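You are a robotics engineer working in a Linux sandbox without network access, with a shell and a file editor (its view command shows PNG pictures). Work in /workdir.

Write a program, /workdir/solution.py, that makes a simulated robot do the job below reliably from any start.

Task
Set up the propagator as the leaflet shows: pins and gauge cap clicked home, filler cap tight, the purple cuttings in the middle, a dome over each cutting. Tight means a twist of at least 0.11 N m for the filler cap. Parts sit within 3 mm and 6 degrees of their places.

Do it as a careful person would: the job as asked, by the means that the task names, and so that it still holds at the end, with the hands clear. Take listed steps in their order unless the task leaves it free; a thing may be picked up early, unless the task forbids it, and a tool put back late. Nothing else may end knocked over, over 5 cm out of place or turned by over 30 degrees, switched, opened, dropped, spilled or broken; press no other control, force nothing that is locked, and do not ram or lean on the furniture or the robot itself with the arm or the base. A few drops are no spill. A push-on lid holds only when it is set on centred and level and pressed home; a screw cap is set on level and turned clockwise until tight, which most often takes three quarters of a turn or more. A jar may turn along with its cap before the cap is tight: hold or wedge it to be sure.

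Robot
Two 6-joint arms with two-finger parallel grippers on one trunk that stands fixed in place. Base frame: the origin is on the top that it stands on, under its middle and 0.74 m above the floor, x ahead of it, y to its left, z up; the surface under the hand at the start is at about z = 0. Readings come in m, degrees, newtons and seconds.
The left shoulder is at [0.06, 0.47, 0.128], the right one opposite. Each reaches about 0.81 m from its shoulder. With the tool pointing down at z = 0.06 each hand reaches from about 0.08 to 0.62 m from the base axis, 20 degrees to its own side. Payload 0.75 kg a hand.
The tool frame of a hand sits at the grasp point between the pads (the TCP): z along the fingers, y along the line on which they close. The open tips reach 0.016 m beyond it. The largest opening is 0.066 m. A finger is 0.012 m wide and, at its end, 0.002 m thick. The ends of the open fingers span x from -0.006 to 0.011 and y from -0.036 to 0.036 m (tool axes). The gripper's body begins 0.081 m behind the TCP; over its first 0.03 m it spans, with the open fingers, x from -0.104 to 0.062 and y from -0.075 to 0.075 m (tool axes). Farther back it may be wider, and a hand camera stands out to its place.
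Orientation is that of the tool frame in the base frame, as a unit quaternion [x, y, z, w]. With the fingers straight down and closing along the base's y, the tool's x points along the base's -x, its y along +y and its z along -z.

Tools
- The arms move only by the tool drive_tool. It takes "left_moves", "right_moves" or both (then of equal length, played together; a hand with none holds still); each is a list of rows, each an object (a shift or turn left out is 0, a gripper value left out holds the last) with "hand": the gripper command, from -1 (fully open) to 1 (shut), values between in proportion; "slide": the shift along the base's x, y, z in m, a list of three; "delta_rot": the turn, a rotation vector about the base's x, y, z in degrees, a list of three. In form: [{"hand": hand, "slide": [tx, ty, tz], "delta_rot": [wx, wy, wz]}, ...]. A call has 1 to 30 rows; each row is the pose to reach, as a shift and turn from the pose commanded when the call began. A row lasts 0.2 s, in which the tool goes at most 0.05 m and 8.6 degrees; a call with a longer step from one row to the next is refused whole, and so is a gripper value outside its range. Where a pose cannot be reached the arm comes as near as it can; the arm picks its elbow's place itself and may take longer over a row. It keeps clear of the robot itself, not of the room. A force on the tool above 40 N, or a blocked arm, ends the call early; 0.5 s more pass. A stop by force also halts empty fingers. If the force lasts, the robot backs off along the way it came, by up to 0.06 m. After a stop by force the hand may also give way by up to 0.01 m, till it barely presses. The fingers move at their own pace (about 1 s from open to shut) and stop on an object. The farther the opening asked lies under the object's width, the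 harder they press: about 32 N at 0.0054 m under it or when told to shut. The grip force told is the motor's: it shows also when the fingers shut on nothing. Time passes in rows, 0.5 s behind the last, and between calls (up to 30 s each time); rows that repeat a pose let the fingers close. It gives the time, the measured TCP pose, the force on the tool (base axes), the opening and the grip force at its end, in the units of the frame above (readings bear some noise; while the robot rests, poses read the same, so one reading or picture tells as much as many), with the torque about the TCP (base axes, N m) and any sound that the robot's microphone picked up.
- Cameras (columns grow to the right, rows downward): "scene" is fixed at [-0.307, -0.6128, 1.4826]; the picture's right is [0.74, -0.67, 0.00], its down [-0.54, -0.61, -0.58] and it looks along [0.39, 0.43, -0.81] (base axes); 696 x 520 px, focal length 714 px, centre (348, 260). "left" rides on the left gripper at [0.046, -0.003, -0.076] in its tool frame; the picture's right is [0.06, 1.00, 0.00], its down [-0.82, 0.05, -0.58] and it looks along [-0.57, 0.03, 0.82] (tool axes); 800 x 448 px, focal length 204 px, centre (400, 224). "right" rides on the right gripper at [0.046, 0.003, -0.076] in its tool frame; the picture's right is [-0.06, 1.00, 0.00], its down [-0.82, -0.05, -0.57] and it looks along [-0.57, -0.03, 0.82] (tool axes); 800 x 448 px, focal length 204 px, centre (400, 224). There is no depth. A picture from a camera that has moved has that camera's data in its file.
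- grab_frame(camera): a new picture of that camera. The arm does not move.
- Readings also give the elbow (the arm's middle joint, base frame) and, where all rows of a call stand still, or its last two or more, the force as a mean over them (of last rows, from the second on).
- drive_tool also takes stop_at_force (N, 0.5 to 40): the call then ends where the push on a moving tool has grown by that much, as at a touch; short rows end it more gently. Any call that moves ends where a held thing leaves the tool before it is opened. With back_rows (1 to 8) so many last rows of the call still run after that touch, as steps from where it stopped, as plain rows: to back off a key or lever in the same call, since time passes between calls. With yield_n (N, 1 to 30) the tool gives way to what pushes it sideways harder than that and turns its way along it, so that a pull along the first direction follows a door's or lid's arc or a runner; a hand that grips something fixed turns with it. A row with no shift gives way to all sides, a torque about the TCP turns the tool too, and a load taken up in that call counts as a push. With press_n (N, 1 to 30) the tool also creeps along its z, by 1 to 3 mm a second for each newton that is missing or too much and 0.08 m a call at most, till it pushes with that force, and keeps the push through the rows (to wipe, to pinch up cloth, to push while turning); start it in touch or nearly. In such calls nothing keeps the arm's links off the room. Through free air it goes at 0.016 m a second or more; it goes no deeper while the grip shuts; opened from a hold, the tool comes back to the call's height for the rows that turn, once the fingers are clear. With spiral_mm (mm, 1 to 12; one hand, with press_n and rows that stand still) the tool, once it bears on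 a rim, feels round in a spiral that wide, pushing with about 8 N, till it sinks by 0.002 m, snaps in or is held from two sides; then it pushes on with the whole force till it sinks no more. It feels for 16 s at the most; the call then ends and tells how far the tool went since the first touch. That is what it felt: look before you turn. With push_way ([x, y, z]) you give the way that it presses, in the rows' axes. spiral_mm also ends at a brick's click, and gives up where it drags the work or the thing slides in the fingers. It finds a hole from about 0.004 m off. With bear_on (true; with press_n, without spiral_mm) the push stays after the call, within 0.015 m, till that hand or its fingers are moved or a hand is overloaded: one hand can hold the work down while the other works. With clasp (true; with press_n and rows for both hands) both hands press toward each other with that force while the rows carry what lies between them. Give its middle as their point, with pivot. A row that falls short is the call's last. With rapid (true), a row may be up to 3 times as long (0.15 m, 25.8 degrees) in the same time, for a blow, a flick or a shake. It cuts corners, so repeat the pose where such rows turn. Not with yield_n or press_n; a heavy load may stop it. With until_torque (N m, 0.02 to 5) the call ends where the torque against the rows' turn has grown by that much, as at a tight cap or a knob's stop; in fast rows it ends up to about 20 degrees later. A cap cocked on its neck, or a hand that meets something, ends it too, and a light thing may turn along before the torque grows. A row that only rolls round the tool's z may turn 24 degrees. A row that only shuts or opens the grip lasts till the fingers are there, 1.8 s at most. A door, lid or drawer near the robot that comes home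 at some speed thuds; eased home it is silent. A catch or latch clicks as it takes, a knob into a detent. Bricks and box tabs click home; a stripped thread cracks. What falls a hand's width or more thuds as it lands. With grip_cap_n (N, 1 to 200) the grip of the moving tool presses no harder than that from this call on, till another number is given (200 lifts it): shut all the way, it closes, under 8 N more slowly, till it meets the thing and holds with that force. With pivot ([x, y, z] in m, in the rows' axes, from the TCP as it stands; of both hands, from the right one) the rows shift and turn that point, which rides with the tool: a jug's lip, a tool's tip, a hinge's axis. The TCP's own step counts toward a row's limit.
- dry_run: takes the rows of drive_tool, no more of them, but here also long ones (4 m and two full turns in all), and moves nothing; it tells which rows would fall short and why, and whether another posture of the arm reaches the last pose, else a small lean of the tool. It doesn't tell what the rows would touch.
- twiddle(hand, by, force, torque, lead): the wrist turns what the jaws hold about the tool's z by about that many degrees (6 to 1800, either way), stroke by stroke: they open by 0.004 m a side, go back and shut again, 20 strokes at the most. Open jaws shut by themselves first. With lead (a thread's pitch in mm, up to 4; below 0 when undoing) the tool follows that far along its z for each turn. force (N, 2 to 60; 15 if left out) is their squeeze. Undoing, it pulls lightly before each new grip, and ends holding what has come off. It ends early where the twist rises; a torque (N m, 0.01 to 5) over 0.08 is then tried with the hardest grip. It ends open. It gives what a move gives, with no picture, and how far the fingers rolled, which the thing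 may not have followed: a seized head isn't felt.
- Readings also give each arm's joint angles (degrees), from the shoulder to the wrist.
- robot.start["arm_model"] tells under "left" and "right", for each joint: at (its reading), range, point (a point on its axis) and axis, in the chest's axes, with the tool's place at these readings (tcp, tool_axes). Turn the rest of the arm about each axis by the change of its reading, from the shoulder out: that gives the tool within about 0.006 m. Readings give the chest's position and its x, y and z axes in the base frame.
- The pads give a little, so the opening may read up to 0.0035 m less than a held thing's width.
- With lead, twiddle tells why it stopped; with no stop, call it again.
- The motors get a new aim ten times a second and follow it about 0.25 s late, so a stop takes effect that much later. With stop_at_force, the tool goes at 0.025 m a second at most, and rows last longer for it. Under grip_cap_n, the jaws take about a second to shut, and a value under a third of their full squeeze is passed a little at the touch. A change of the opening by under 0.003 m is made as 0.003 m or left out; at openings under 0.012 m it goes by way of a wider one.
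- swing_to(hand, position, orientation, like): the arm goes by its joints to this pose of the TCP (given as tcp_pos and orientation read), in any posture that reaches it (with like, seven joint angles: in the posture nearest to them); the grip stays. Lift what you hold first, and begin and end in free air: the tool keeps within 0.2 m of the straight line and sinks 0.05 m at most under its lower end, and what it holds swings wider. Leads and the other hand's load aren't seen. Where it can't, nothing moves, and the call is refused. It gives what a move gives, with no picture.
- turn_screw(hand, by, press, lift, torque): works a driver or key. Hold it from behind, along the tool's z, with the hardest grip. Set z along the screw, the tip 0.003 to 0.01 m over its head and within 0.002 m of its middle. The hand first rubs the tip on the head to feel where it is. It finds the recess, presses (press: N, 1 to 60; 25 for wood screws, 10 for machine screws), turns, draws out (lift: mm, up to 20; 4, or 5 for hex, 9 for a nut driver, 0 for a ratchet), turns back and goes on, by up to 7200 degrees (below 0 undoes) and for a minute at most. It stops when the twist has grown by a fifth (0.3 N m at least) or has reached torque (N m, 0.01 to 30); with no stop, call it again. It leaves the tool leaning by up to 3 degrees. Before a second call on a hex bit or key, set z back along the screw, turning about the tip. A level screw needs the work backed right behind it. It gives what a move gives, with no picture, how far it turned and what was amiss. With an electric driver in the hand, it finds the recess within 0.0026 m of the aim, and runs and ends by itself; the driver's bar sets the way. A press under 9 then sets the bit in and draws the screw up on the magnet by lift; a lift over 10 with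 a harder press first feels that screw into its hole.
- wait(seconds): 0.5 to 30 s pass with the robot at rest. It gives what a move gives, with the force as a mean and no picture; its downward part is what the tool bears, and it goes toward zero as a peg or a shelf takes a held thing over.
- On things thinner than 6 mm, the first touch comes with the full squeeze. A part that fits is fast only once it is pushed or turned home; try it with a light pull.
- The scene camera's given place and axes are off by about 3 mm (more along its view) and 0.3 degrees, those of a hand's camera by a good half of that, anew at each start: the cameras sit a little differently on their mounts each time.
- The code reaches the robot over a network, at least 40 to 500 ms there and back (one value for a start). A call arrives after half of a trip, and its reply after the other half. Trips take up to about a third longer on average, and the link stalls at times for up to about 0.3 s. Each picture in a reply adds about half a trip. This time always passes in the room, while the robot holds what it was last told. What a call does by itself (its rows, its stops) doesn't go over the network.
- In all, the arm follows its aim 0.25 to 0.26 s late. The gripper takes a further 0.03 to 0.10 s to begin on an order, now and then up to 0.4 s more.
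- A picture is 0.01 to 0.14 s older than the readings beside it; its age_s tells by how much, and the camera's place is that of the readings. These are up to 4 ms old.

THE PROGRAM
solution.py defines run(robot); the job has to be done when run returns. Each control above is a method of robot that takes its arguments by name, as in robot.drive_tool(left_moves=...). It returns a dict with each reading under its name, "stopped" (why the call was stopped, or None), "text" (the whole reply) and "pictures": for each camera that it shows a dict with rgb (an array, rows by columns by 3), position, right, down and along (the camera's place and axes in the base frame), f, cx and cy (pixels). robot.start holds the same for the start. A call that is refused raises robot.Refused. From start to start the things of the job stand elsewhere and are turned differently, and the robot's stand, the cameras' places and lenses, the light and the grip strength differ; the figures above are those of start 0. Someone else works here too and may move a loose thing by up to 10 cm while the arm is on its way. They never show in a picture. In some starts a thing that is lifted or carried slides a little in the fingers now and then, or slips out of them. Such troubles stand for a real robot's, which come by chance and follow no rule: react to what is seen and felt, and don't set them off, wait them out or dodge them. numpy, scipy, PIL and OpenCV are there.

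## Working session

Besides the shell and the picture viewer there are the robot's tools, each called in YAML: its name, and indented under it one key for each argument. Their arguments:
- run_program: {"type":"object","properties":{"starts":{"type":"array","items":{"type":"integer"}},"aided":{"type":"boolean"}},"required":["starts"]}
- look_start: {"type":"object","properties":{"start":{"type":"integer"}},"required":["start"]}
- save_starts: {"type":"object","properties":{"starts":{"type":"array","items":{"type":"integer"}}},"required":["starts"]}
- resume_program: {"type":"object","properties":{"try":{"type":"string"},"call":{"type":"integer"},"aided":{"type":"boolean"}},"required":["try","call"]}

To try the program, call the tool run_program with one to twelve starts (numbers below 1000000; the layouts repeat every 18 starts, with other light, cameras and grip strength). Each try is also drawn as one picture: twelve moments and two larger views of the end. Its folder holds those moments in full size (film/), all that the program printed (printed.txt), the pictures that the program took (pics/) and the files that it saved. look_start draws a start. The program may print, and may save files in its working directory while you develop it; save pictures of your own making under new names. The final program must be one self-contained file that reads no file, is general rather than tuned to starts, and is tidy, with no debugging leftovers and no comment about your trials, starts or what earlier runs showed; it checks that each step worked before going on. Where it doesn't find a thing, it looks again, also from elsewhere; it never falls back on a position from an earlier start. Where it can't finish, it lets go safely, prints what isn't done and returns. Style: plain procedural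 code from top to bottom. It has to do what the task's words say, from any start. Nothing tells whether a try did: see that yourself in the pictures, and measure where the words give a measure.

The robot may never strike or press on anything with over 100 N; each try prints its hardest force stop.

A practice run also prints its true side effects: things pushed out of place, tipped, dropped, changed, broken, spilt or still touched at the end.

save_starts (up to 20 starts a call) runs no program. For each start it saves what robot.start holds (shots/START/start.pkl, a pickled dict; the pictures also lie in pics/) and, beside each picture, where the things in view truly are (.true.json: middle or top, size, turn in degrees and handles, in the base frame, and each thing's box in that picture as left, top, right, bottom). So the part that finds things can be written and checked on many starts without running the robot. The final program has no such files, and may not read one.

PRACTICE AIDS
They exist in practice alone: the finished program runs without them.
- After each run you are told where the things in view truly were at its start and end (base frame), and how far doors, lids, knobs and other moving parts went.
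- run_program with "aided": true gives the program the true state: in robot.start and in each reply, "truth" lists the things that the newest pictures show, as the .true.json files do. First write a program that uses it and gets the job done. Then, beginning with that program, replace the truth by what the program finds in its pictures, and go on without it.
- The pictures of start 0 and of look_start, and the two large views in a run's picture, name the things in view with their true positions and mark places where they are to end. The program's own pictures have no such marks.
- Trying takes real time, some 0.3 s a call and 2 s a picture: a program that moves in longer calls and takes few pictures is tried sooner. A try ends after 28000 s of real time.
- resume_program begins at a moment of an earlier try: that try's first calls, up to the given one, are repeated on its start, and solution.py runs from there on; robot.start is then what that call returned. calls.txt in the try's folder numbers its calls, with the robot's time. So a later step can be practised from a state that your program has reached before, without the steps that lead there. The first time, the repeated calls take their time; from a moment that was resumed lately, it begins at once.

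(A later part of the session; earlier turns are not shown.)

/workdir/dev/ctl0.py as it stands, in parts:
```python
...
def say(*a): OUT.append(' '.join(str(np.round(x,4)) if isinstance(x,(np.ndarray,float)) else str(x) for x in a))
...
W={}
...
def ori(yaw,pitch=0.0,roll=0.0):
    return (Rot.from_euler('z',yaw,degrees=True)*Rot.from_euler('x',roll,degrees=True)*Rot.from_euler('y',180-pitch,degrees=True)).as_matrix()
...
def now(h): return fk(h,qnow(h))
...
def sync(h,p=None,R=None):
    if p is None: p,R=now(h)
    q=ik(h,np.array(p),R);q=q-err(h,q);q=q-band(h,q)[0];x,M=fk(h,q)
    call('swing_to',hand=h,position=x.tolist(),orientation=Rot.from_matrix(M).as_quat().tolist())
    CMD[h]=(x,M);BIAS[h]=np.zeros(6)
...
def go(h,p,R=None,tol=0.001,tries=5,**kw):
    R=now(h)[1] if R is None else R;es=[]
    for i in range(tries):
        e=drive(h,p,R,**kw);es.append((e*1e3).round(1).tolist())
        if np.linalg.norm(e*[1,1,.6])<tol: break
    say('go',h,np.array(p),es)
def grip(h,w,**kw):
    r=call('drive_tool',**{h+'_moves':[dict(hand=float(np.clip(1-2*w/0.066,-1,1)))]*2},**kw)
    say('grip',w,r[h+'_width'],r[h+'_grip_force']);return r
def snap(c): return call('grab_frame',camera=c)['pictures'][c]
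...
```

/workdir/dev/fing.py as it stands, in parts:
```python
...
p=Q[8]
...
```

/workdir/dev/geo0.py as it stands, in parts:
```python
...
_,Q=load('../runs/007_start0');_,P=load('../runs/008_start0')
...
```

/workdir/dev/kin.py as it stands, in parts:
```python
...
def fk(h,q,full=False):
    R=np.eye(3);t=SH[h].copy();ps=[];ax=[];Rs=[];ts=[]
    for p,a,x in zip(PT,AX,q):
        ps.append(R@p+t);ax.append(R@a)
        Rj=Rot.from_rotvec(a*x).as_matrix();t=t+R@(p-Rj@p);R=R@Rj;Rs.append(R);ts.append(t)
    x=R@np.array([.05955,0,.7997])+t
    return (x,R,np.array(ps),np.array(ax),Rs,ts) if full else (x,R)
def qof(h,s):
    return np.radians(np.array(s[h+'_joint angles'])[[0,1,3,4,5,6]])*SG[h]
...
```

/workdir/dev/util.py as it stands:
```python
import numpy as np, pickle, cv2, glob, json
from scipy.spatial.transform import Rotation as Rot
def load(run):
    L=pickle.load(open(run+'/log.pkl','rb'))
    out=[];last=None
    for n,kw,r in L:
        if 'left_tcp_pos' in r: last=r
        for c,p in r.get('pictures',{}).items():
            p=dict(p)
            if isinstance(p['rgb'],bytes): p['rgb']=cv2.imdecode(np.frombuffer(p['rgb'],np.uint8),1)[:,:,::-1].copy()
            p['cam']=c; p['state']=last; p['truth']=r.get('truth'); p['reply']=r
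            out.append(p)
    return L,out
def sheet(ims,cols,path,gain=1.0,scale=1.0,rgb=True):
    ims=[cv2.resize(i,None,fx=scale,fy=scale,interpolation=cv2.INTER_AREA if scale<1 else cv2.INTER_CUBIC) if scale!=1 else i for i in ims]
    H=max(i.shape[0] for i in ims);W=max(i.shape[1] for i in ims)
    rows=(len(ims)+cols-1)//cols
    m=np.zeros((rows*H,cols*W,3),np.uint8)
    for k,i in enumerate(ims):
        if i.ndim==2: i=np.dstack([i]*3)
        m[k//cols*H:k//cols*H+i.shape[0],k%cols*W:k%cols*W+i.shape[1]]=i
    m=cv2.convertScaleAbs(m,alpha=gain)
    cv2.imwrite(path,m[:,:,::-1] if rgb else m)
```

View /workdir/start0/pics/000_scene.png

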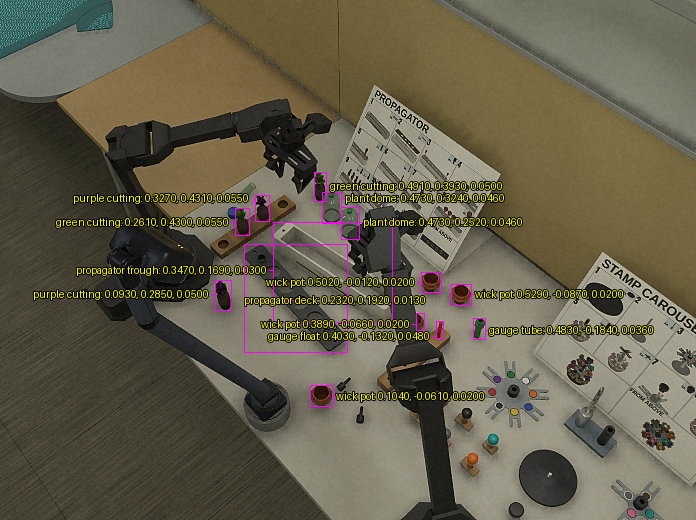

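View /workdir/start0/pics/000_left.png

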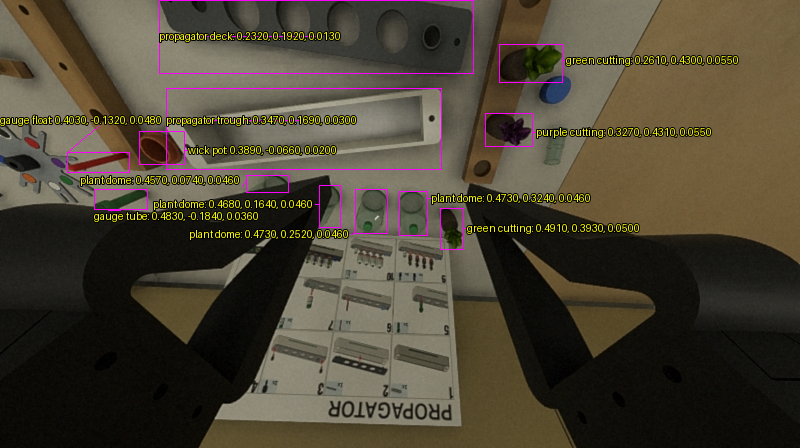

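```bash
cd /workdir; ls v | head -80; cat shots/0/pics/*scene*.true.json | head -c 5000; cat solution.py | tail -50
```

```text
a.png
b.png
m0.png
m1.png
m2.png
{"time_s": 0.0, "things": [{"name": "propagator trough", "centre": [0.347, 0.169, 0.03], "size": [0.356, 0.062, 0.06], "yaw": -81.0, "tilt": 0, "foot_top_z": [0.0, 0.06], "box": [273, 222, 392, 322]}, {"name": "propagator deck", "centre": [0.232, 0.192, 0.013], "size": [0.356, 0.058, 0.026], "yaw": -93.0, "tilt": 0, "foot_top_z": [0.0, 0.027], "box": [244, 244, 347, 352]}, {"name": "wick pot", "centre": [0.104, -0.061, 0.02], "size": [0.049, 0.049, 0.04], "yaw": 175.0, "tilt": 0, "foot_top_z": [0.0, 0.04], "box": [310, 385, 332, 406]}, {"name": "green cutting", "centre": [0.261, 0.43, 0.055], "size": [0.031, 0.031, 0.099], "yaw": 91.0, "tilt": 0, "foot_top_z": [0.005, 0.104], "box": [235, 208, 249, 235]}, {"name": "plant dome", "centre": [0.473, 0.252, 0.046], "size": [0.048, 0.048, 0.092], "yaw": 100.0, "tilt": 0, "foot_top_z": [0.0, 0.092], "box": [341, 207, 359, 239]}, {"name": "wick pot", "centre": [0.529, -0.087, 0.02], "size": [0.049, 0.049, 0.04], "yaw": -14.0, "tilt": 0, "foot_top_z": [0.0, 0.04], "box": [451, 284, 471, 305]}, {"name": "purple cutting", "centre": [0.093, 0.285, 0.05], "size": [0.031, 0.031, 0.099], "yaw": 18.0, "tilt": 0, "foot_top_z": [0.0, 0.099], "box": [215, 280, 231, 310]}, {"name": "plant dome", "centre": [0.473, 0.324, 0.046], "size": [0.048, 0.048, 0.092], "yaw": 101.0, "tilt": 0, "foot_top_z": [0.0, 0.092], "box": [322, 192, 341, 223]}, {"name": "wick pot", "centre": [0.389, -0.066, 0.02], "size": [0.049, 0.049, 0.04], "yaw": 69.0, "tilt": 0, "foot_top_z": [0.0, 0.04], "box": [416, 313, 424, 330]}, {"name": "purple cutting", "centre": [0.327, 0.431, 0.055], "size": [0.031, 0.031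, 0.099], "yaw": -109.0, "tilt": 0, "foot_top_z": [0.005, 0.104], "box": [255, 195, 269, 221]}, {"name": "plant dome", "centre": [0.468, 0.164, 0.046], "size": [0.048, 0.048, 0.092], "yaw": 0.0, "tilt": 0, "foot_top_z": [0.0, 0.092]}, {"name": "wick pot", "centre": [0.502, -0.012, 0.02], "size": [0.049, 0.049, 0.04], "yaw": 94.0, "tilt": 0, "foot_top_z": [0.0, 0.04], "box": [421, 272, 441, 292]}, {"name": "green cutting", "centre": [0.491, 0.393, 0.05], "size": [0.031, 0.031, 0.099], "yaw": -45.0, "tilt": 0, "foot_top_z": [0.0, 0.099], "box": [314, 172, 326, 201]}, {"name": "plant dome", "centre": [0.457, 0.074, 0.046], "size": [0.048, 0.048, 0.092], "yaw": -59.0, "tilt": 0, "foot_top_z": [0.0, 0.092]}, {"name": "gauge tube", "centre": [0.483, -0.184, 0.036], "size": [0.023, 0.022, 0.072], "yaw": 71.0, "tilt": 0, "foot_top_z": [0.0, 0.072], "box": [473, 318, 485, 339]}, {"name": "gauge float", "centre": [0.403, -0.132, 0.048], "size": [0.009, 0.009, 0.087], "yaw": 90.0, "tilt": 0, "foot_top_z": [0.004, 0.091], "box": [436, 321, 443, 338]}]}    while poses:
        x0,M0=CMD[h]
        rows=[dict(slide=(x-x0).tolist(),delta_rot=Rot.from_matrix(M@M0.T).as_rotvec(degrees=True).tolist()) for x,M in poses[:30]]
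        if hand is not None:
            for r in rows: r['hand']=hand
        r=call('drive_tool',**{h+'_moves':rows},**kw);CMD[h]=poses[:30][-1];poses=poses[30:]
        if r['stopped']: say('STOP',r['stopped']);break
    e=qfine(h,r)-qs[-1]
    if learn: BIAS[h]+=0.4*np.clip(e,-.01,.01)
    return now(h)[0]-p
def go(h,p,R=None,tol=0.001,tries=5,**kw):
    R=now(h)[1] if R is None else R;es=[]
    for i in range(tries):
        e=drive(h,p,R,**kw);es.append((e*1e3).round(1).tolist())
        if np.linalg.norm(e*[1,1,.6])<tol: break
    say('go',h,np.array(p),es)
def grip(h,w,**kw):
    r=call('drive_tool',**{h+'_moves':[dict(hand=float(np.clip(1-2*w/0.066,-1,1)))]*2},**kw)
    say('grip',w,r[h+'_width'],r[h+'_grip_force']);return r
def snap(c): return call('grab_frame',camera=c)['pictures'][c]
def run(robot):
    W['robot']=robot;W['last']=robot.start;LOG.append(('start',{},dict(robot.start)))
    try: main()
    except Exception:
        import traceback; say(traceback.format_exc()); print(traceback.format_exc()[-300:])
    dump()
def visit(h,c,views,zs=0.15):
    for yaw,pitch,back in views:
        R=ori(yaw,pitch);p=np.array(c)-back*R[:,2]
        try:
            q=ik(h,p,R);ik(h,np.array([p[0],p[1],zs]),R)
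        except ValueError as e: say('skip',c,yaw);continue
        x=now(h)[0]
        go(h,[x[0],x[1],zs],tries=1);go(h,[p[0],p[1],zs],R,tries=1);go(h,p,R,tries=2);snap(h)
    x=now(h)[0];go(h,[x[0],x[1],zs],tries=1)
def main():
    sync('right',[0.35,-0.3,0.25],ori(45));sync('left',[0.33,0.4,0.25],ori(0))
    h='right'
    visit(h,[0.529,-0.087,0.025],[(45,35,0.01),(70,45,0.01)])
    visit(h,[0.403,-0.132,0.09],[(90,0,0.02),(90,35,0.0)],0.17)
    visit(h,[0.389,-0.066,0.05],[(0,0,0.02),(30,30,0.02)],0.17)
    visit(h,[0.104,-0.061,0.03],[(90,0,0.02),(120,35,0.01)])
    visit(h,[0.125,-0.135,0.01],[(90,0,0.02),(90,35,0.02),(170,0,0.02),(170,35,0.02)])
    visit(h,[0.3,-0.14,0.03],[(90,0,0.02),(0,0,0.02)])
    h='left'
    go(h,[0.345,0.569,0.15],ori(-90,35),tries=1)
    for z in (0.08,0.06,0.045,0.035,0.03):
        go(h,[0.345,0.585,z],ori(-90,35),tries=2)
        say(call('dry_run',left_moves=[dict(slide=[0,0,0])])['text'])
    snap('scene')
```

```bash
cd /workdir; cat > dev/expA.py <<'EOF'
def T(name,near=None):
    c=[t for t in W['truth'] if t['name']==name]
    if near is not None: c.sort(key=lambda t:np.linalg.norm(np.array(t['centre'][:2])-near[:2]))
    return c[0] if c else None
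def tell(name,near=None):
    t=T(name,near);say('TRUTH',name,None if t is None else (t['centre'],t['yaw'],t['tilt'],t['foot_top_z']))
def st(h):
    r=W['last'];say('   at',now(h)[0],'F',r[h+'_wrist_force'],'w',r[h+'_width'])
DZ=0.002
def main():
    h='left'
    sync('right',[0.35,-0.3,0.25],ori(45));sync('left',[0.25,0.2,0.2],ori(-3))
    grip(h,0.036)
    go(h,[0.232,0.192,0.07],ori(-3),tries=2);snap(h);tell('propagator deck')
    go(h,[0.232,0.192,0.021+DZ],tries=3);snap(h);st(h)
    grip(h,0.0);snap(h);tell('propagator deck');st(h)
    go(h,[0.232,0.192,0.13],ori(-3),tries=2);snap(h);tell('propagator deck');st(h)
    go(h,[0.347,0.169,0.13],ori(9),tries=2);snap(h);tell('propagator deck');st(h)
    go(h,[0.347,0.169,0.095],ori(9),tries=4);snap(h);tell('propagator deck');tell('propagator trough');st(h)
    snap('scene')
    for z in (0.085,0.08,0.075,0.072):
        go(h,[0.347,0.169,z],ori(9),tries=1,learn=False);snap(h);tell('propagator deck');tell('propagator trough');st(h)
    grip(h,0.034)
    go(h,[0.347,0.169,0.15],ori(9),tries=1);snap(h);tell('propagator deck');tell('propagator trough');st(h)
    go(h,[0.3,0.169,0.1],ori(9,40),tries=1);snap(h)
    go(h,[0.3,0.169,0.2],ori(9,0),tries=1)
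EOF
cat dev/kin.py dev/ctl0.py dev/expA.py > solution.py
```

```text
(no output)
```

run_program:
  starts: [0]
  aided: true

```text
start 0: the program ran to its end; ended at 48 s after 37 calls; force stops 0; side effects: none; picture: runs/009_start0/film.png
truly, at the start (base frame, m): propagator trough middle [0.347, 0.169, 0.03], turned -81.0 degrees; propagator deck middle [0.232, 0.192, 0.013], turned -93.0 degrees; wick pot middle [0.104, -0.061, 0.02], turned 175.0 degrees; green cutting middle [0.261, 0.43, 0.055], turned 91.0 degrees; plant dome middle [0.473, 0.252, 0.046], turned 100.0 degrees; wick pot middle [0.529, -0.087, 0.02], turned -14.0 degrees; purple cutting middle [0.093, 0.285, 0.05], turned 18.0 degrees; plant dome middle [0.473, 0.324, 0.046], turned 101.0 degrees; wick pot middle [0.389, -0.066, 0.02], turned 69.0 degrees; purple cutting middle [0.327, 0.431, 0.055], turned -109.0 degrees; plant dome middle [0.468, 0.164, 0.046], turned 0.0 degrees; wick pot middle [0.502, -0.012, 0.02], turned 94.0 degrees; green cutting middle [0.491, 0.393, 0.05], turned -45.0 degrees; plant dome middle [0.457, 0.074, 0.046], turned -59.0 degrees; gauge tube middle [0.483, -0.184, 0.036], turned 71.0 degrees; gauge float middle [0.403, -0.132, 0.048], turned 90.0 degrees
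truly, at the end (base frame, m): propagator trough middle [0.347, 0.169, 0.03], turned -81.0 degrees; propagator deck middle [0.347, 0.17, 0.065], turned -81.0 degrees; wick pot middle [0.104, -0.061, 0.02], turned 175.0 degrees; green cutting middle [0.261, 0.43, 0.055], turned 91.0 degrees; plant dome middle [0.473, 0.252, 0.046], turned 100.0 degrees; wick pot middle [0.529, -0.087, 0.02], turned -14.0 degrees; purple cutting middle [0.093, 0.285, 0.05], turned 18.0 degrees; plant dome middle [0.473, 0.324, 0.046], turned 101.0 degrees; wick pot middle [0.389, -0.066, 0.02], turned 69.0 degrees; purple cutting middle [0.327, 0.431, 0.055], turned -109.0 degrees; plant dome middle [0.468, 0.164, 0.046], turned 0.0 degrees; wick pot middle [0.502, -0.012, 0.02], turned 94.0 degrees; plant dome middle [0.457, 0.074, 0.046], turned -59.0 degrees; gauge tube middle [0.483, -0.184, 0.036], turned 71.0 degrees; gauge float middle [0.403, -0.132, 0.048], turned 90.0 degrees; deck pin middle [0.143, -0.148, 0.009], turned -140.0 degrees
```

```bash
cd /workdir; cut -c1-260 runs/009_start0/out.txt; cd dev; python -c "
from util import *
L,P=load('../runs/009_start0')
sheet([P[i]['rgb'] for i in (3,5,6,8,13,15)],2,'../v/a.png',gain=1.5)
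for n,kw,r in L[:3]:
    for t in r.get('truth',[]):
        if 'pin' in t['name'] or 'cap' in t['name']: print(t)
"
```

```text
grip 0.036 0.0359 0.1
go left [0.232 0.192 0.07 ] [[0.7, -1.0, 1.4], [0.5, -0.8, 1.1]]
TRUTH propagator deck ([0.232, 0.192, 0.013], -93.0, 0, [0.0, 0.027])
go left [0.232 0.192 0.023] [[0.2, 0.9, 0.7], [-0.6, 0.8, -1.3], [-0.6, 0.5, -1.1]]
   at [0.2314 0.1925 0.0219] F [0.1, 0.9, -7.6] w 0.0359
grip 0.0 0.0187 31.6
TRUTH propagator deck ([0.228, 0.194, 0.014], -93.0, 0, [0.0, 0.027])
   at [0.2318 0.1921 0.0225] F [-0.4, 1.3, -2.0] w 0.0187
go left [0.232 0.192 0.13 ] [[-0.7, 0.2, -3.5], [0.2, 0.4, -0.8]]
TRUTH propagator deck ([0.23, 0.193, 0.121], -93.0, 0, [0.107, 0.134])
   at [0.2322 0.1924 0.1292] F [0.4, -3.0, -6.7] w 0.0187
go left [0.347 0.169 0.13 ] [[-2.9, -0.2, 0.4], [-1.3, -0.1, 0.5]]
TRUTH propagator deck ([0.344, 0.17, 0.121], -81.0, 0, [0.107, 0.134])
   at [0.3457 0.1689 0.1305] F [-10.8, 10.2, -5.4] w 0.0187
go left [0.347 0.169 0.095] [[1.9, -0.3, 1.6], [1.2, -0.6, 0.0], [0.6, -0.1, 0.1]]
TRUTH propagator deck ([0.345, 0.17, 0.085], -81.0, 0, [0.072, 0.099])
TRUTH propagator trough ([0.347, 0.169, 0.03], -81.0, 0, [0.0, 0.06])
   at [0.3476 0.1689 0.0951] F [4.8, -4.1, -4.1] w 0.0187
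go left [0.347 0.169 0.085] [[1.1, -0.4, -0.0]]
TRUTH propagator deck ([0.346, 0.17, 0.075], -81.0, 0, [0.062, 0.088])
TRUTH propagator trough ([0.347, 0.169, 0.03], -81.0, 0, [0.0, 0.06])
   at [0.3481 0.1686 0.085 ] F [2.6, -2.8, 4.3] w 0.0187
go left [0.347 0.169 0.08 ] [[1.5, -0.2, 1.4]]
TRUTH propagator deck ([0.346, 0.17, 0.071], -81.0, 0, [0.058, 0.085])
TRUTH propagator trough ([0.347, 0.169, 0.03], -81.0, 0, [0.0, 0.06])
   at [0.3485 0.1688 0.0814] F [3.8, -2.3, 5.7] w 0.0187
go left [0.347 0.169 0.075] [[2.0, -0.1, 1.0]]
TRUTH propagator deck ([0.346, 0.17, 0.066], -81.0, 0, [0.052, 0.079])
TRUTH propagator trough ([0.347, 0.169, 0.03], -81.0, 0, [0.0, 0.06])
   at [0.349  0.1689 0.076 ] F [2.4, -1.5, 4.7] w 0.0187
go left [0.347 0.169 0.072] [[2.2, -0.3, 3.4]]
TRUTH propagator deck ([0.347, 0.17, 0.065], -81.0, 0, [0.052, 0.079])
TRUTH propagator trough ([0.347, 0.169, 0.03], -81.0, 0, [0.0, 0.06])
   at [0.3492 0.1687 0.0754] F [5.4, -1.3, 9.6] w 0.0187
grip 0.034 0.0336 0.0
go left [0.347 0.169 0.15 ] [[-0.1, 0.4, -1.0]]
TRUTH propagator deck ([0.347, 0.17, 0.065], -81.0, 0, [0.052, 0.079])
TRUTH propagator trough ([0.347, 0.169, 0.03], -81.0, 0, [0.0, 0.06])
   at [0.3469 0.1694 0.149 ] F [0.1, 0.2, -7.7] w 0.0336
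go left [0.3   0.169 0.1  ] [[1.8, -0.8, 2.1]]
go left [0.3   0.169 0.2  ] [[-1.1, 0.9, -0.3]]
```

View /workdir/v/a.png

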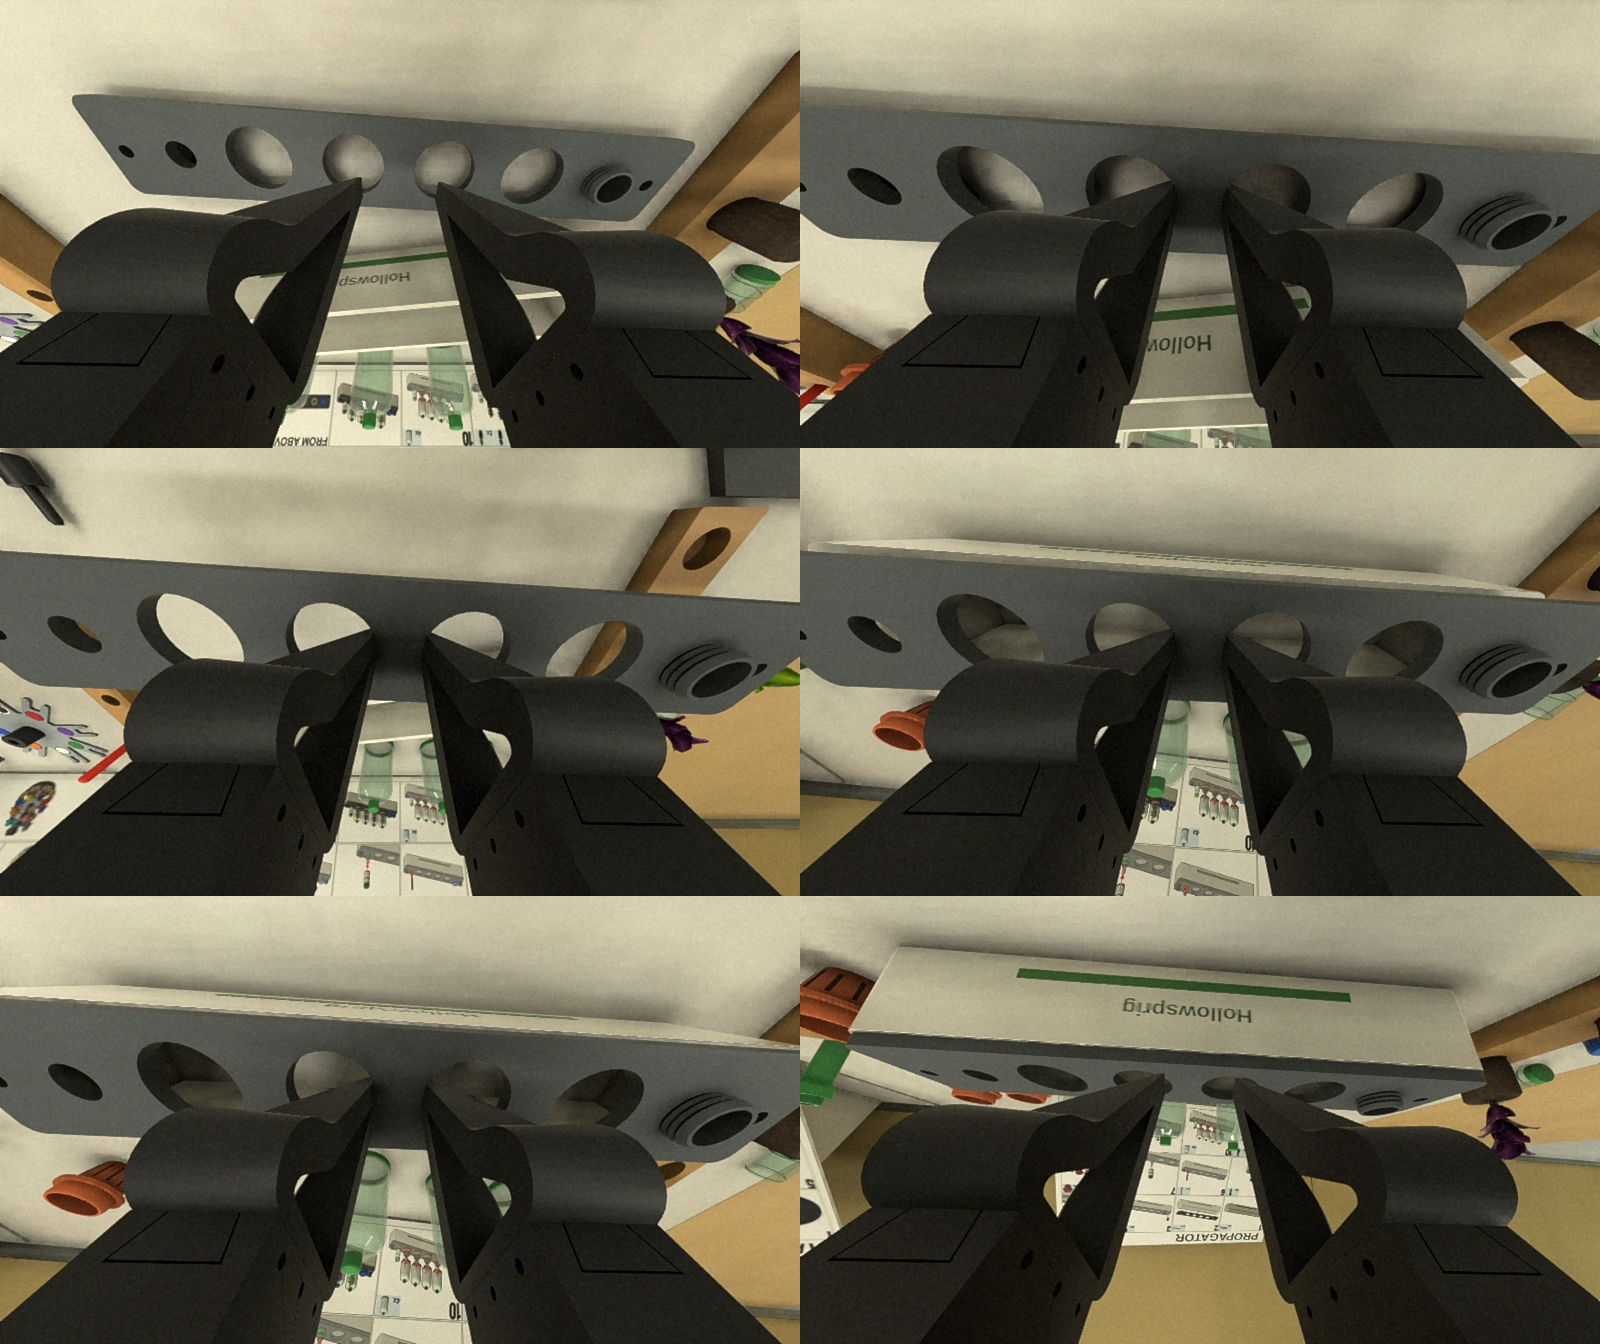

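```bash
cd /workdir/dev; python -c "
from util import *
ims=[]
for s in range(18):
    d=pickle.load(open(f'../shots/{s}/start.pkl','rb'));p=d['pictures']['scene']
    R=np.array([p['right'],p['down'],p['along']]).T;K=np.array([[p['f'],0,p['cx']-.5],[0,p['f'],p['cy']-.5],[0,0,1]]);S=620
    H=K@R.T@np.column_stack([[0,-1/S,0],[-1/S,0,0],np.array([.72,.66,0])-p['position']])
    w=cv2.warpPerspective(p['rgb'],H,(660,470),flags=cv2.INTER_CUBIC|cv2.WARP_INVERSE_MAP)
    w=(255*np.clip(w/np.percentile(w,95),0,1)**.8).astype(np.uint8);cv2.putText(w,str(s),(5,20),0,.7,(255,0,0),2);ims.append(w)
sheet(ims[:9],3,'../v/a.png');sheet(ims[9:],3,'../v/b.png')
"
```

```text
(no output)
```

View /workdir/v/a.png

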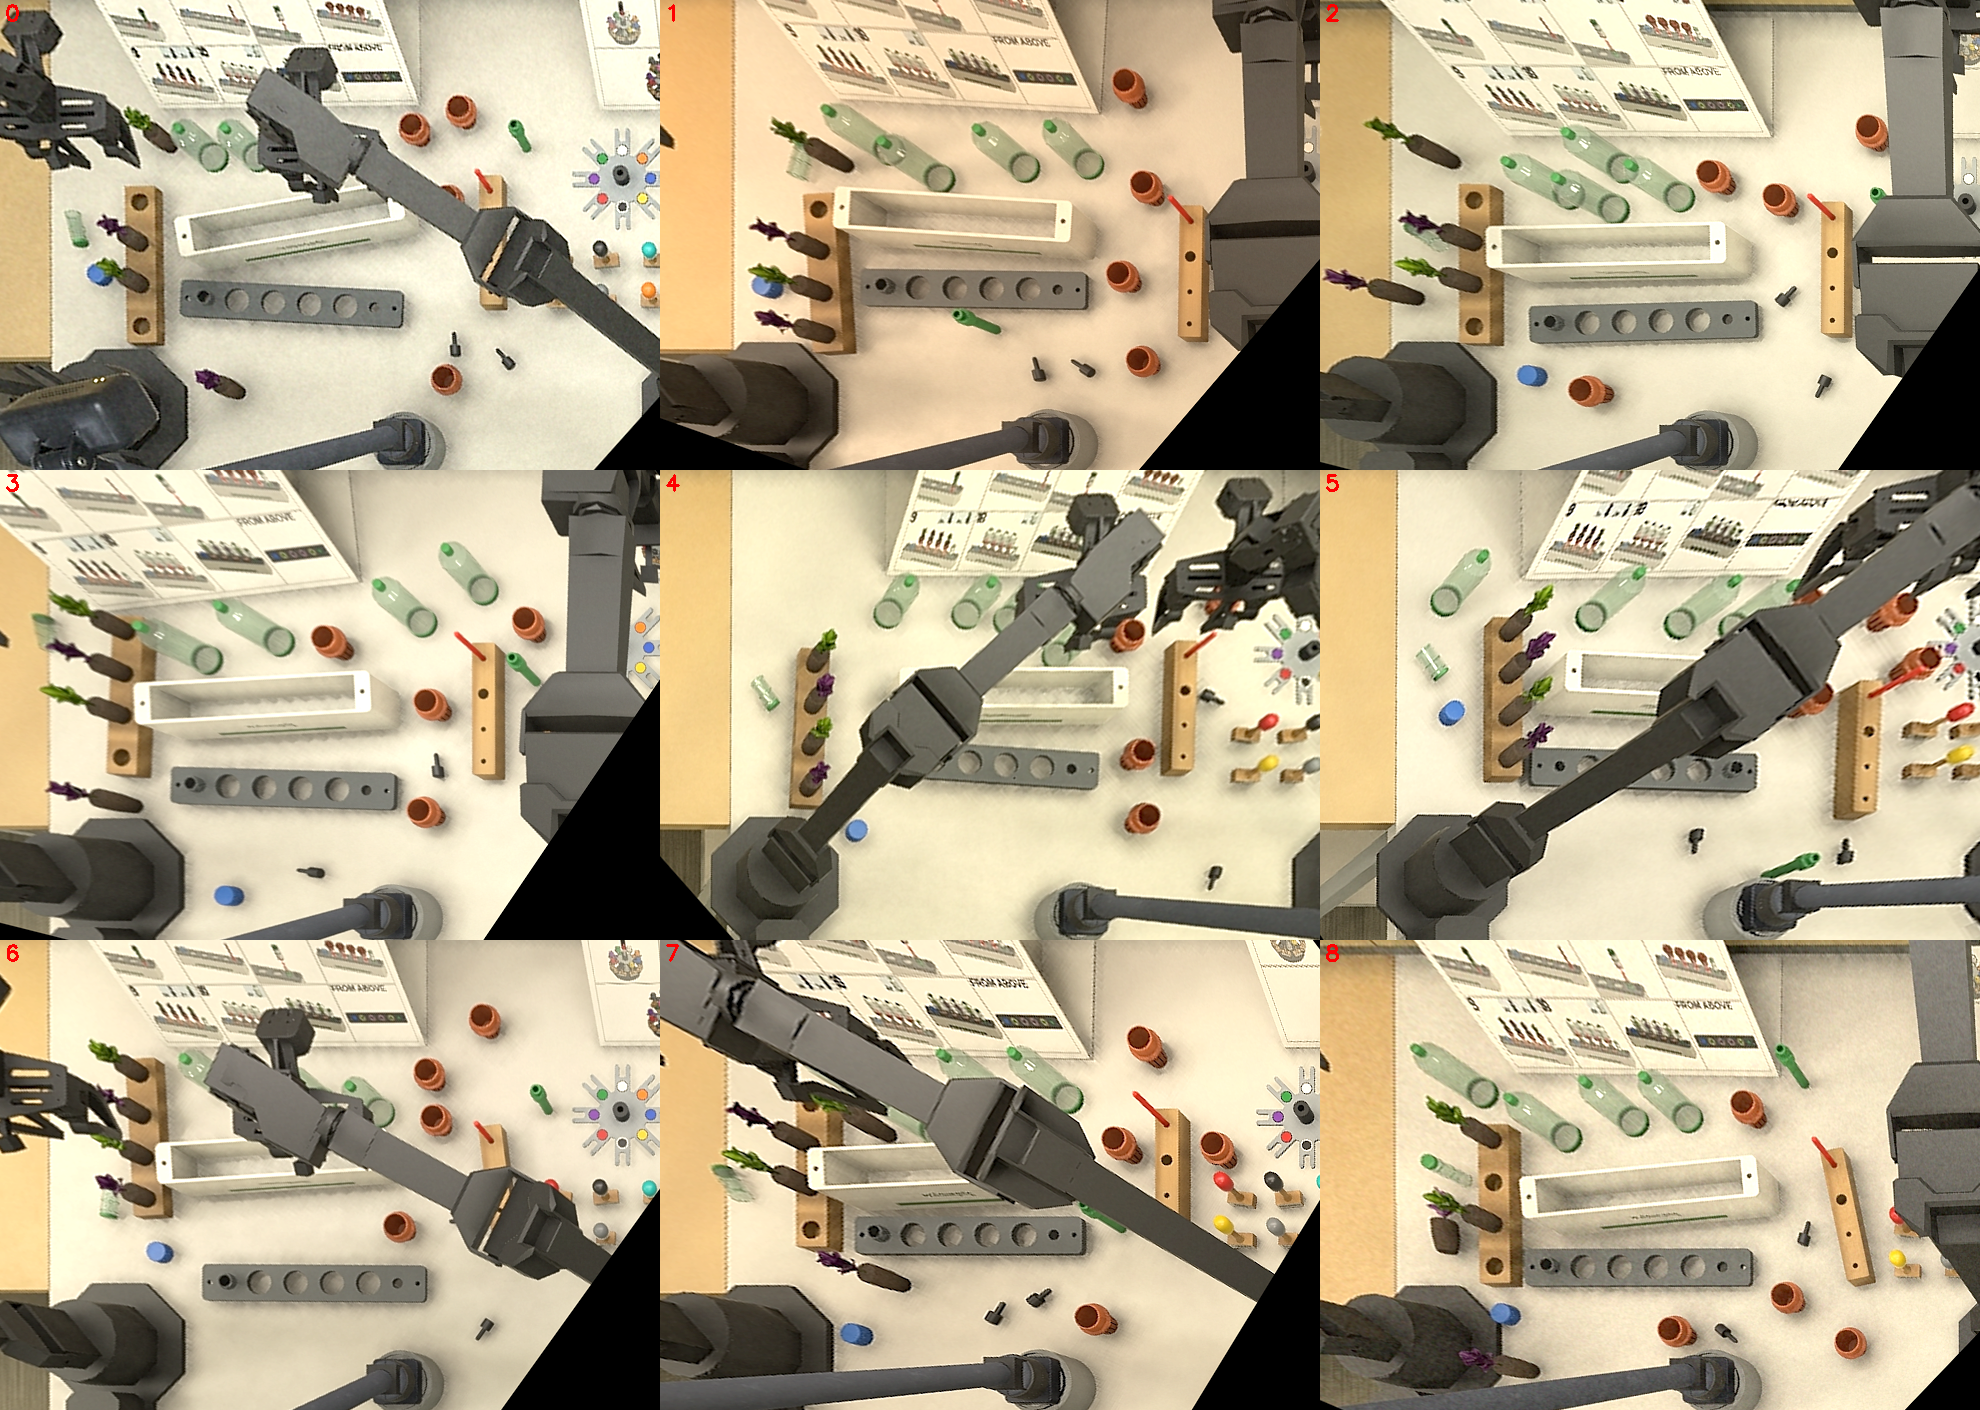

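View /workdir/v/b.png

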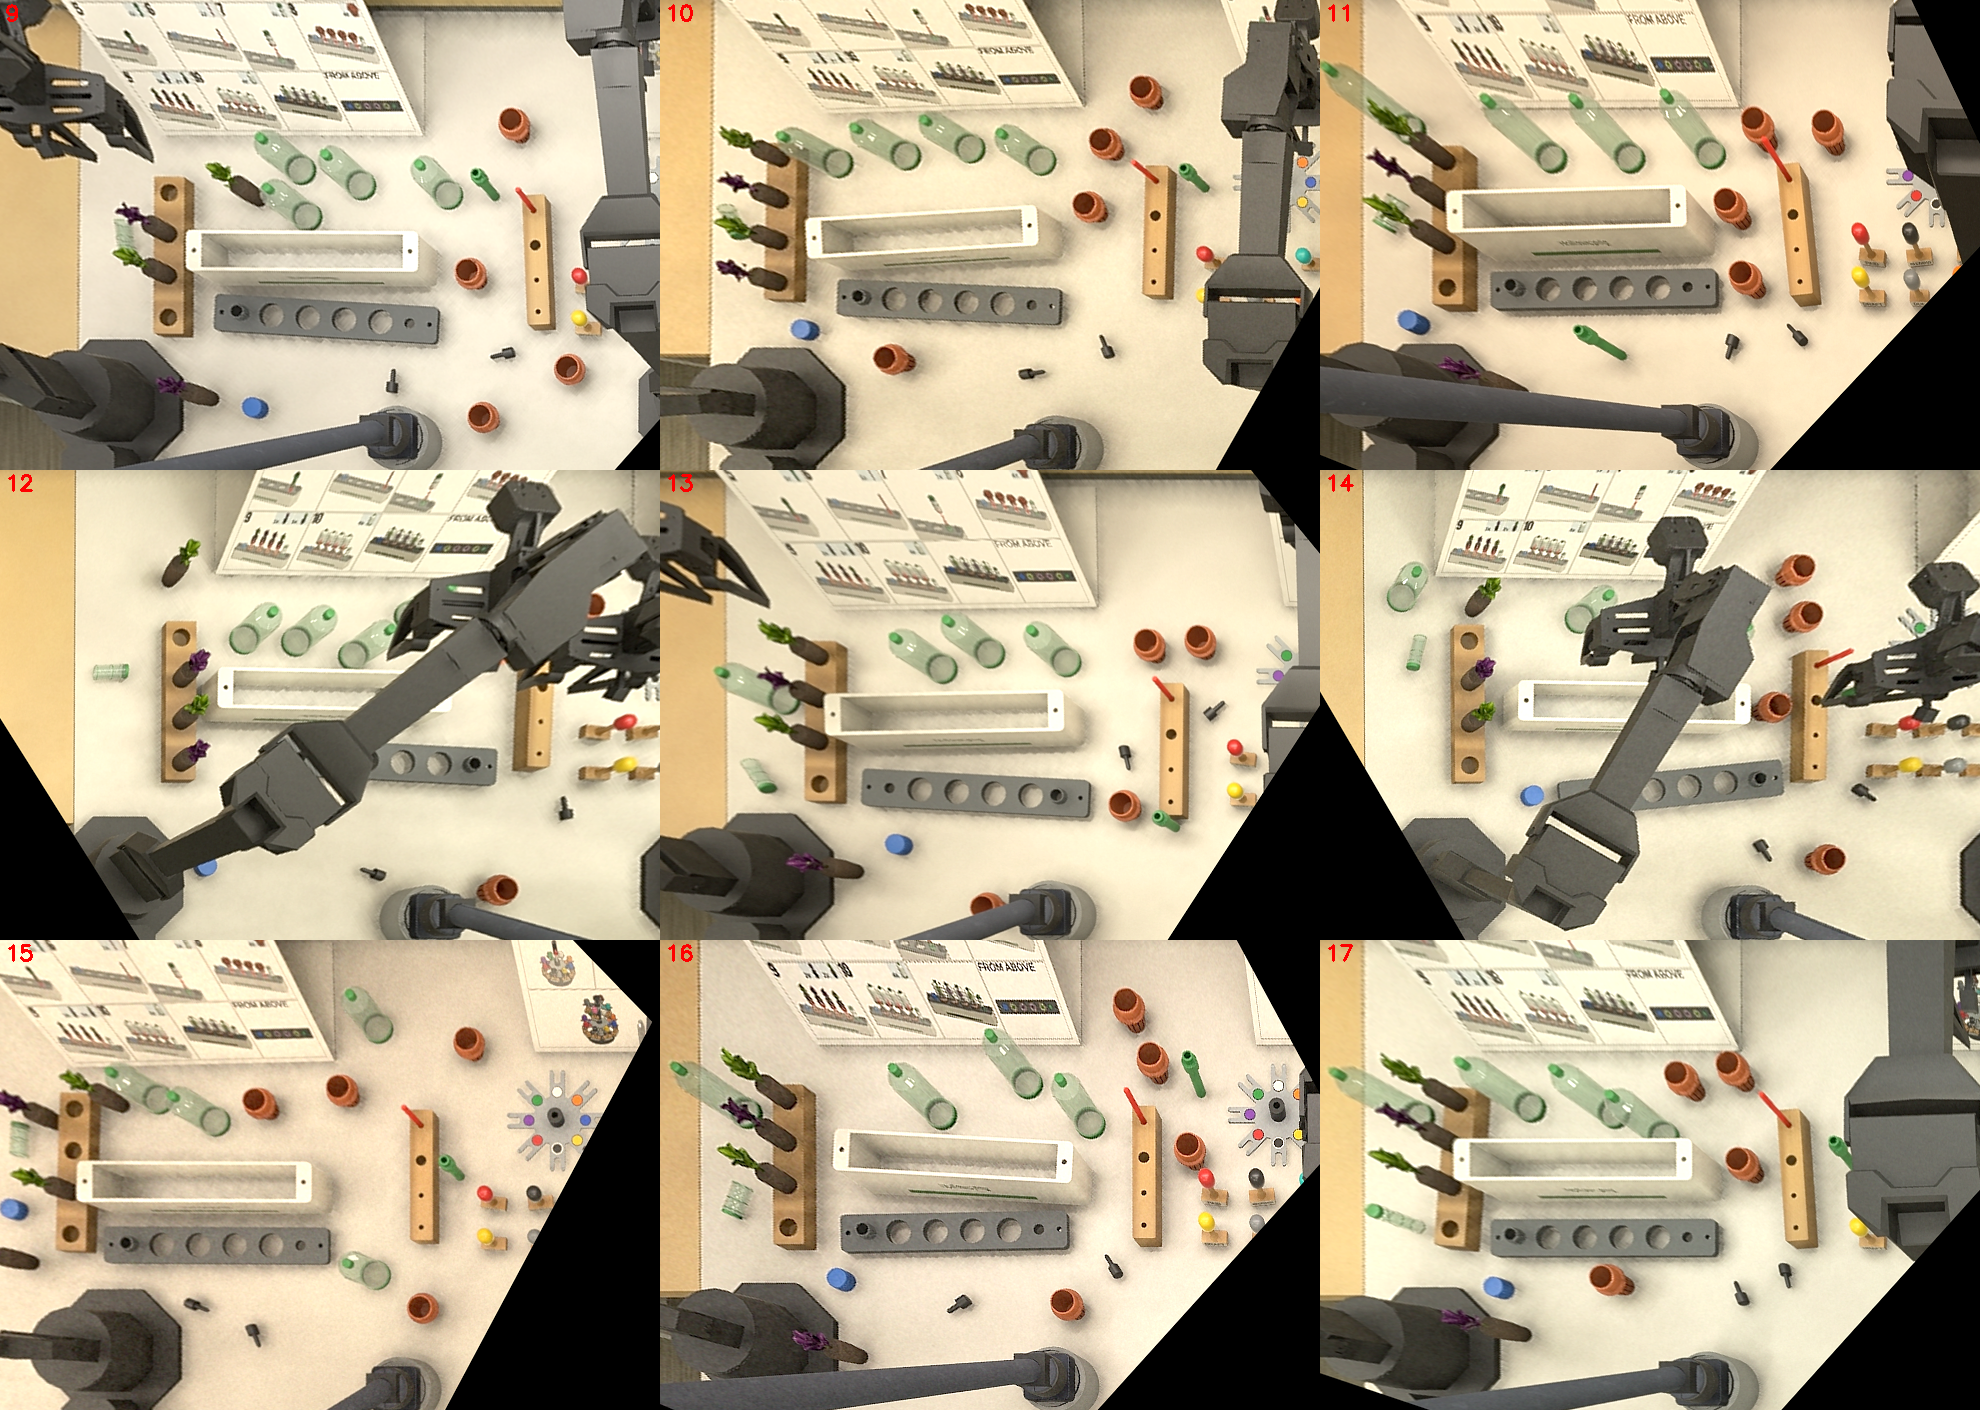

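```bash
cd /workdir
cd dev; python -c "
from util import *; from kin import *
import collections
S=collections.defaultdict(set)
for s in range(18):
    d=pickle.load(open(f'../shots/{s}/start.pkl','rb'))
    e=[np.linalg.norm(fk(h,qof(h,d))[0]-d[h+'_tcp_pos']) for h in ('left','right')]
    w=[]
    for c in ('left','right'):
        im=d['pictures'][c]['rgb'][:170].reshape(-1,3).astype(float);l=im.sum(1);w.append(np.median(im[l>np.percentile(l,60)],0).astype(int).tolist())
    print(s,d['chest position'],np.round(e,4),d['left_tcp_pos'],d['right_tcp_pos'],[round(d['pictures'][c]['f'],1) for c in ('left','right')],w)
    for f in glob.glob(f'../shots/{s}/pics/*.true.json'):
        for t in json.load(open(f))['things']: S[t['name']].add((tuple(t['size']),t['foot_top_z'][0],t['tilt']))
for k,v in S.items(): print(k,sorted(v))
print(d.keys())
"
```

```text
0 [0.0001, 0.0, 0.128] [0.0003 0.0004] [0.3335, 0.2969, 0.2708] [0.2889, -0.0276, 0.2613] [203.6, 203.6] [[124, 120, 102], [173, 164, 137]]
1 [0.0002, 0.0001, 0.1281] [0.0002 0.0002] [0.2766, 0.2216, 0.3261] [0.3961, -0.4702, 0.2048] [203.6, 203.6] [[134, 114, 79], [120, 117, 100]]
2 [0.0002, -0.0001, 0.128] [0.0006 0.0002] [0.3433, 0.3178, 0.2603] [0.3963, -0.4696, 0.2552] [203.6, 203.6] [[164, 155, 129], [167, 159, 134]]
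3 [-0.0001, 0.0, 0.1281] [0.0004 0.0005] [0.2705, 0.2291, 0.3143] [0.3956, -0.4707, 0.2049] [203.6, 203.6] [[163, 155, 134], [163, 150, 123]]
4 [-0.0, 0.0, 0.128] [0.0003 0.0003] [0.3072, 0.1769, 0.261] [0.3523, -0.0366, 0.2289] [203.6, 203.6] [[130, 125, 106], [160, 159, 137]]
5 [-0.0002, 0.0, 0.128] [0.0003 0.0006] [0.2801, 0.2179, 0.319] [0.3521, -0.0411, 0.2291] [203.6, 203.6] [[153, 139, 115], [156, 150, 129]]
6 [-0.0, -0.0001, 0.1278] [0.0004 0.0005] [0.2694, 0.2308, 0.3274] [0.2888, -0.0263, 0.2284] [203.6, 203.6] [[203, 182, 155], [173, 158, 136]]
7 [0.0001, 0.0001, 0.128] [0.0003 0.0005] [0.2894, 0.205, 0.2982] [0.2897, -0.0156, 0.2289] [203.6, 203.6] [[153, 132, 109], [129, 121, 102]]
8 [-0.0002, -0.0, 0.1281] [0.0003 0.0005] [0.2989, 0.2933, 0.2956] [0.3969, -0.4696, 0.2903] [203.6, 203.6] [[141, 117, 93], [115, 105, 86]]
9 [-0.0, 0.0001, 0.1279] [0.0001 0.0004] [0.2952, 0.1967, 0.2973] [0.3969, -0.4694, 0.292] [203.6, 203.6] [[157, 146, 125], [192, 185, 164]]
10 [0.0, -0.0, 0.128] [0.0006 0.0004] [0.3346, 0.4489, 0.282] [0.3962, -0.4704, 0.2038] [203.6, 203.6] [[178, 155, 122], [180, 167, 132]]
11 [0.0001, 0.0002, 0.1279] [0.0007 0.0006] [0.4267, 0.3932, 0.2307] [0.3962, -0.4702, 0.2048] [203.6, 203.6] [[145, 123, 98], [157, 150, 124]]
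12 [0.0003, -0.0, 0.1279] [0.0004 0.0007] [0.2786, 0.2197, 0.3269] [0.2894, -0.0181, 0.2289] [203.6, 203.6] [[183, 163, 134], [167, 157, 132]]
13 [-0.0001, -0.0, 0.1283] [0.0003 0.0002] [0.3455, 0.2364, 0.2658] [0.3966, -0.4711, 0.2608] [203.6, 203.6] [[157, 154, 133], [158, 144, 118]]
14 [-0.0, 0.0002, 0.128] [0.0005 0.0003] [0.3287, 0.3316, 0.2574] [0.2902, -0.0038, 0.2312] [203.6, 203.6] [[164, 143, 115], [157, 146, 121]]
15 [-0.0002, 0.0001, 0.128] [0.0002 0.0004] [0.3854, 0.4313, 0.2792] [0.3955, -0.4698, 0.2048] [203.6, 203.6] [[144, 126, 102], [145, 128, 105]]
16 [-0.0, 0.0001, 0.1281] [0.0003 0.0006] [0.3977, 0.3831, 0.254] [0.3958, -0.4699, 0.2047] [203.6, 203.6] [[156, 141, 122], [154, 150, 134]]
17 [0.0002, -0.0001, 0.128] [0.0003 0.0005] [0.2817, 0.31, 0.3531] [0.3962, -0.4698, 0.2046] [203.6, 203.6] [[154, 151, 131], [157, 146, 124]]
propagator trough [((0.356, 0.062, 0.06), 0.0, 0)]
propagator deck [((0.356, 0.058, 0.026), 0.0, 0)]
wick pot [((0.049, 0.049, 0.04), 0.0, 0)]
green cutting [((0.031, 0.031, 0.099), 0.0, 0), ((0.031, 0.031, 0.099), 0.005, 0)]
plant dome [((0.048, 0.048, 0.092), 0.0, 0)]
purple cutting [((0.031, 0.031, 0.099), -0.007, 90), ((0.031, 0.031, 0.099), 0.0, 0), ((0.031, 0.031, 0.099), 0.005, 0)]
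gauge tube [((0.023, 0.022, 0.072), 0.0, 0)]
gauge float [((0.009, 0.009, 0.087), 0.004, 0)]
deck pin [((0.017, 0.017, 0.038), 0.0, 91)]
dict_keys(['stopped', 'text', 'time', 'left_tcp_pos', 'left_orientation', 'left_wrist_force', 'left_torque', 'left_width', 'left_grip_force', 'left_joint angles', 'left_elbow', 'right_tcp_pos', 'right_orientation', 'right_wrist_force', 'right_torque', 'right_width', 'right_grip_force', 'right_joint angles', 'right_elbow', 'chest position', 'chest axes', 'pictures', 'arm_model'])
```

```bash
cd /workdir/dev; cat fing.py | head -30; python -c "
from geo0 import *
ims=[]
def crop(p,X,r=55,S=4):
    c=p['R'].T@(np.array(X)-p['C']);u=c[:2]/c[2]*p['f']+[400,224];M=np.array([[S,0,-S*(u[0]-r)],[0,S,-S*(u[1]-r)]])
    return (255*np.clip(cv2.warpAffine(p['rgb'],M,(2*r*S,2*r*S),flags=cv2.INTER_CUBIC)/255*1.3,0,1)**.7).astype(np.uint8)
for i in (9,10,11,12,13): ims.append(crop(Q[i],[.352,.555,.011]))
for i in (15,): ims.append(crop(Q[i],[.285,.502,.011]))
for i in (12,14): ims.append(crop(P[i],[.143,-.148,.011]))
sheet(ims,4,'../v/a.png')
"
```

```text
from geo0 import *
p=Q[8]
Wd=dict(A=.0659,B=.0351,C=.0199,D=0.)
off=dict(A=(0,0),B=(966,0),C=(0,667),D=(966,667))
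def ray(k,s):
    u=800-(s[0]-off[k][0])/2.3;v=448-(s[1]-off[k][1])/2.3
    d=p['M']@[(u-400)/p['f'],(v-224)/p['f'],1];return p['t']-[0,Wd[k]/2,0],d/np.linalg.norm(d)
def tri(**o):
    A=0;b=0
    for k,s in o.items():
        c,d=ray(k,s);N=np.eye(3)-np.outer(d,d);A=A+N;b=b+N@c
    return np.linalg.solve(A,b)*1e3
for n,o in dict(tiplow=dict(A=(760,607),B=(1799,611),C=(870,1281)),tipup=dict(A=(769,567),B=(1806,571),C=(875,1240)),inner=dict(A=(632,158),B=(1712,158),C=(800,825)),round=dict(A=(572,91),B=(1672,92),C=(772,760)),
  base=dict(A=(514,0),B=(1635,0),C=(747,667)),cyltop=dict(B=(1170,270),C=(318,941),D=(1455,947)),cylleft=dict(B=(1143,330),C=(295,1000),D=(1438,1008)),cylmid=dict(B=(1200,440),C=(345,1110),D=(1475,1117)),cylbot=dict(B=(1350,499),C=(480,1170),D=(1570,1177)),
  win1=dict(A=(731,537),B=(1779,538),C=(855,1207)),win2=dict(A=(577,138),B=(1676,138),C=(776,807)),knee=dict(A=(520,482),B=(1635,489),C=(755,1160)),low=dict(A=(375,489),B=(1495,499),C=(593,1170),D=(1672,1177)),outer=dict(C=(28,667),D=(1245,672))).items(): print(n,tri(**o).round(1))
for s in range(0,18,2):
    d=pickle.load(open(f'../shots/{s}/start.pkl','rb'));o=[]
    for h in ('left','right'):
        c=d['pictures'][h];x,R=fk(h,qfine(h,d));g=c['rgb'].astype(float).mean(2)
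        o+=[(R.T@(c['position']-x)*1e3).round(1),Rot.from_matrix(R.T@np.array([c['right'],c['down'],c['along']]).T).as_rotvec(degrees=True).round(1),np.argmax(g[420,400:]<45)+400,400-np.argmax(g[420,400::-1]<45)]
    print(*o)
```

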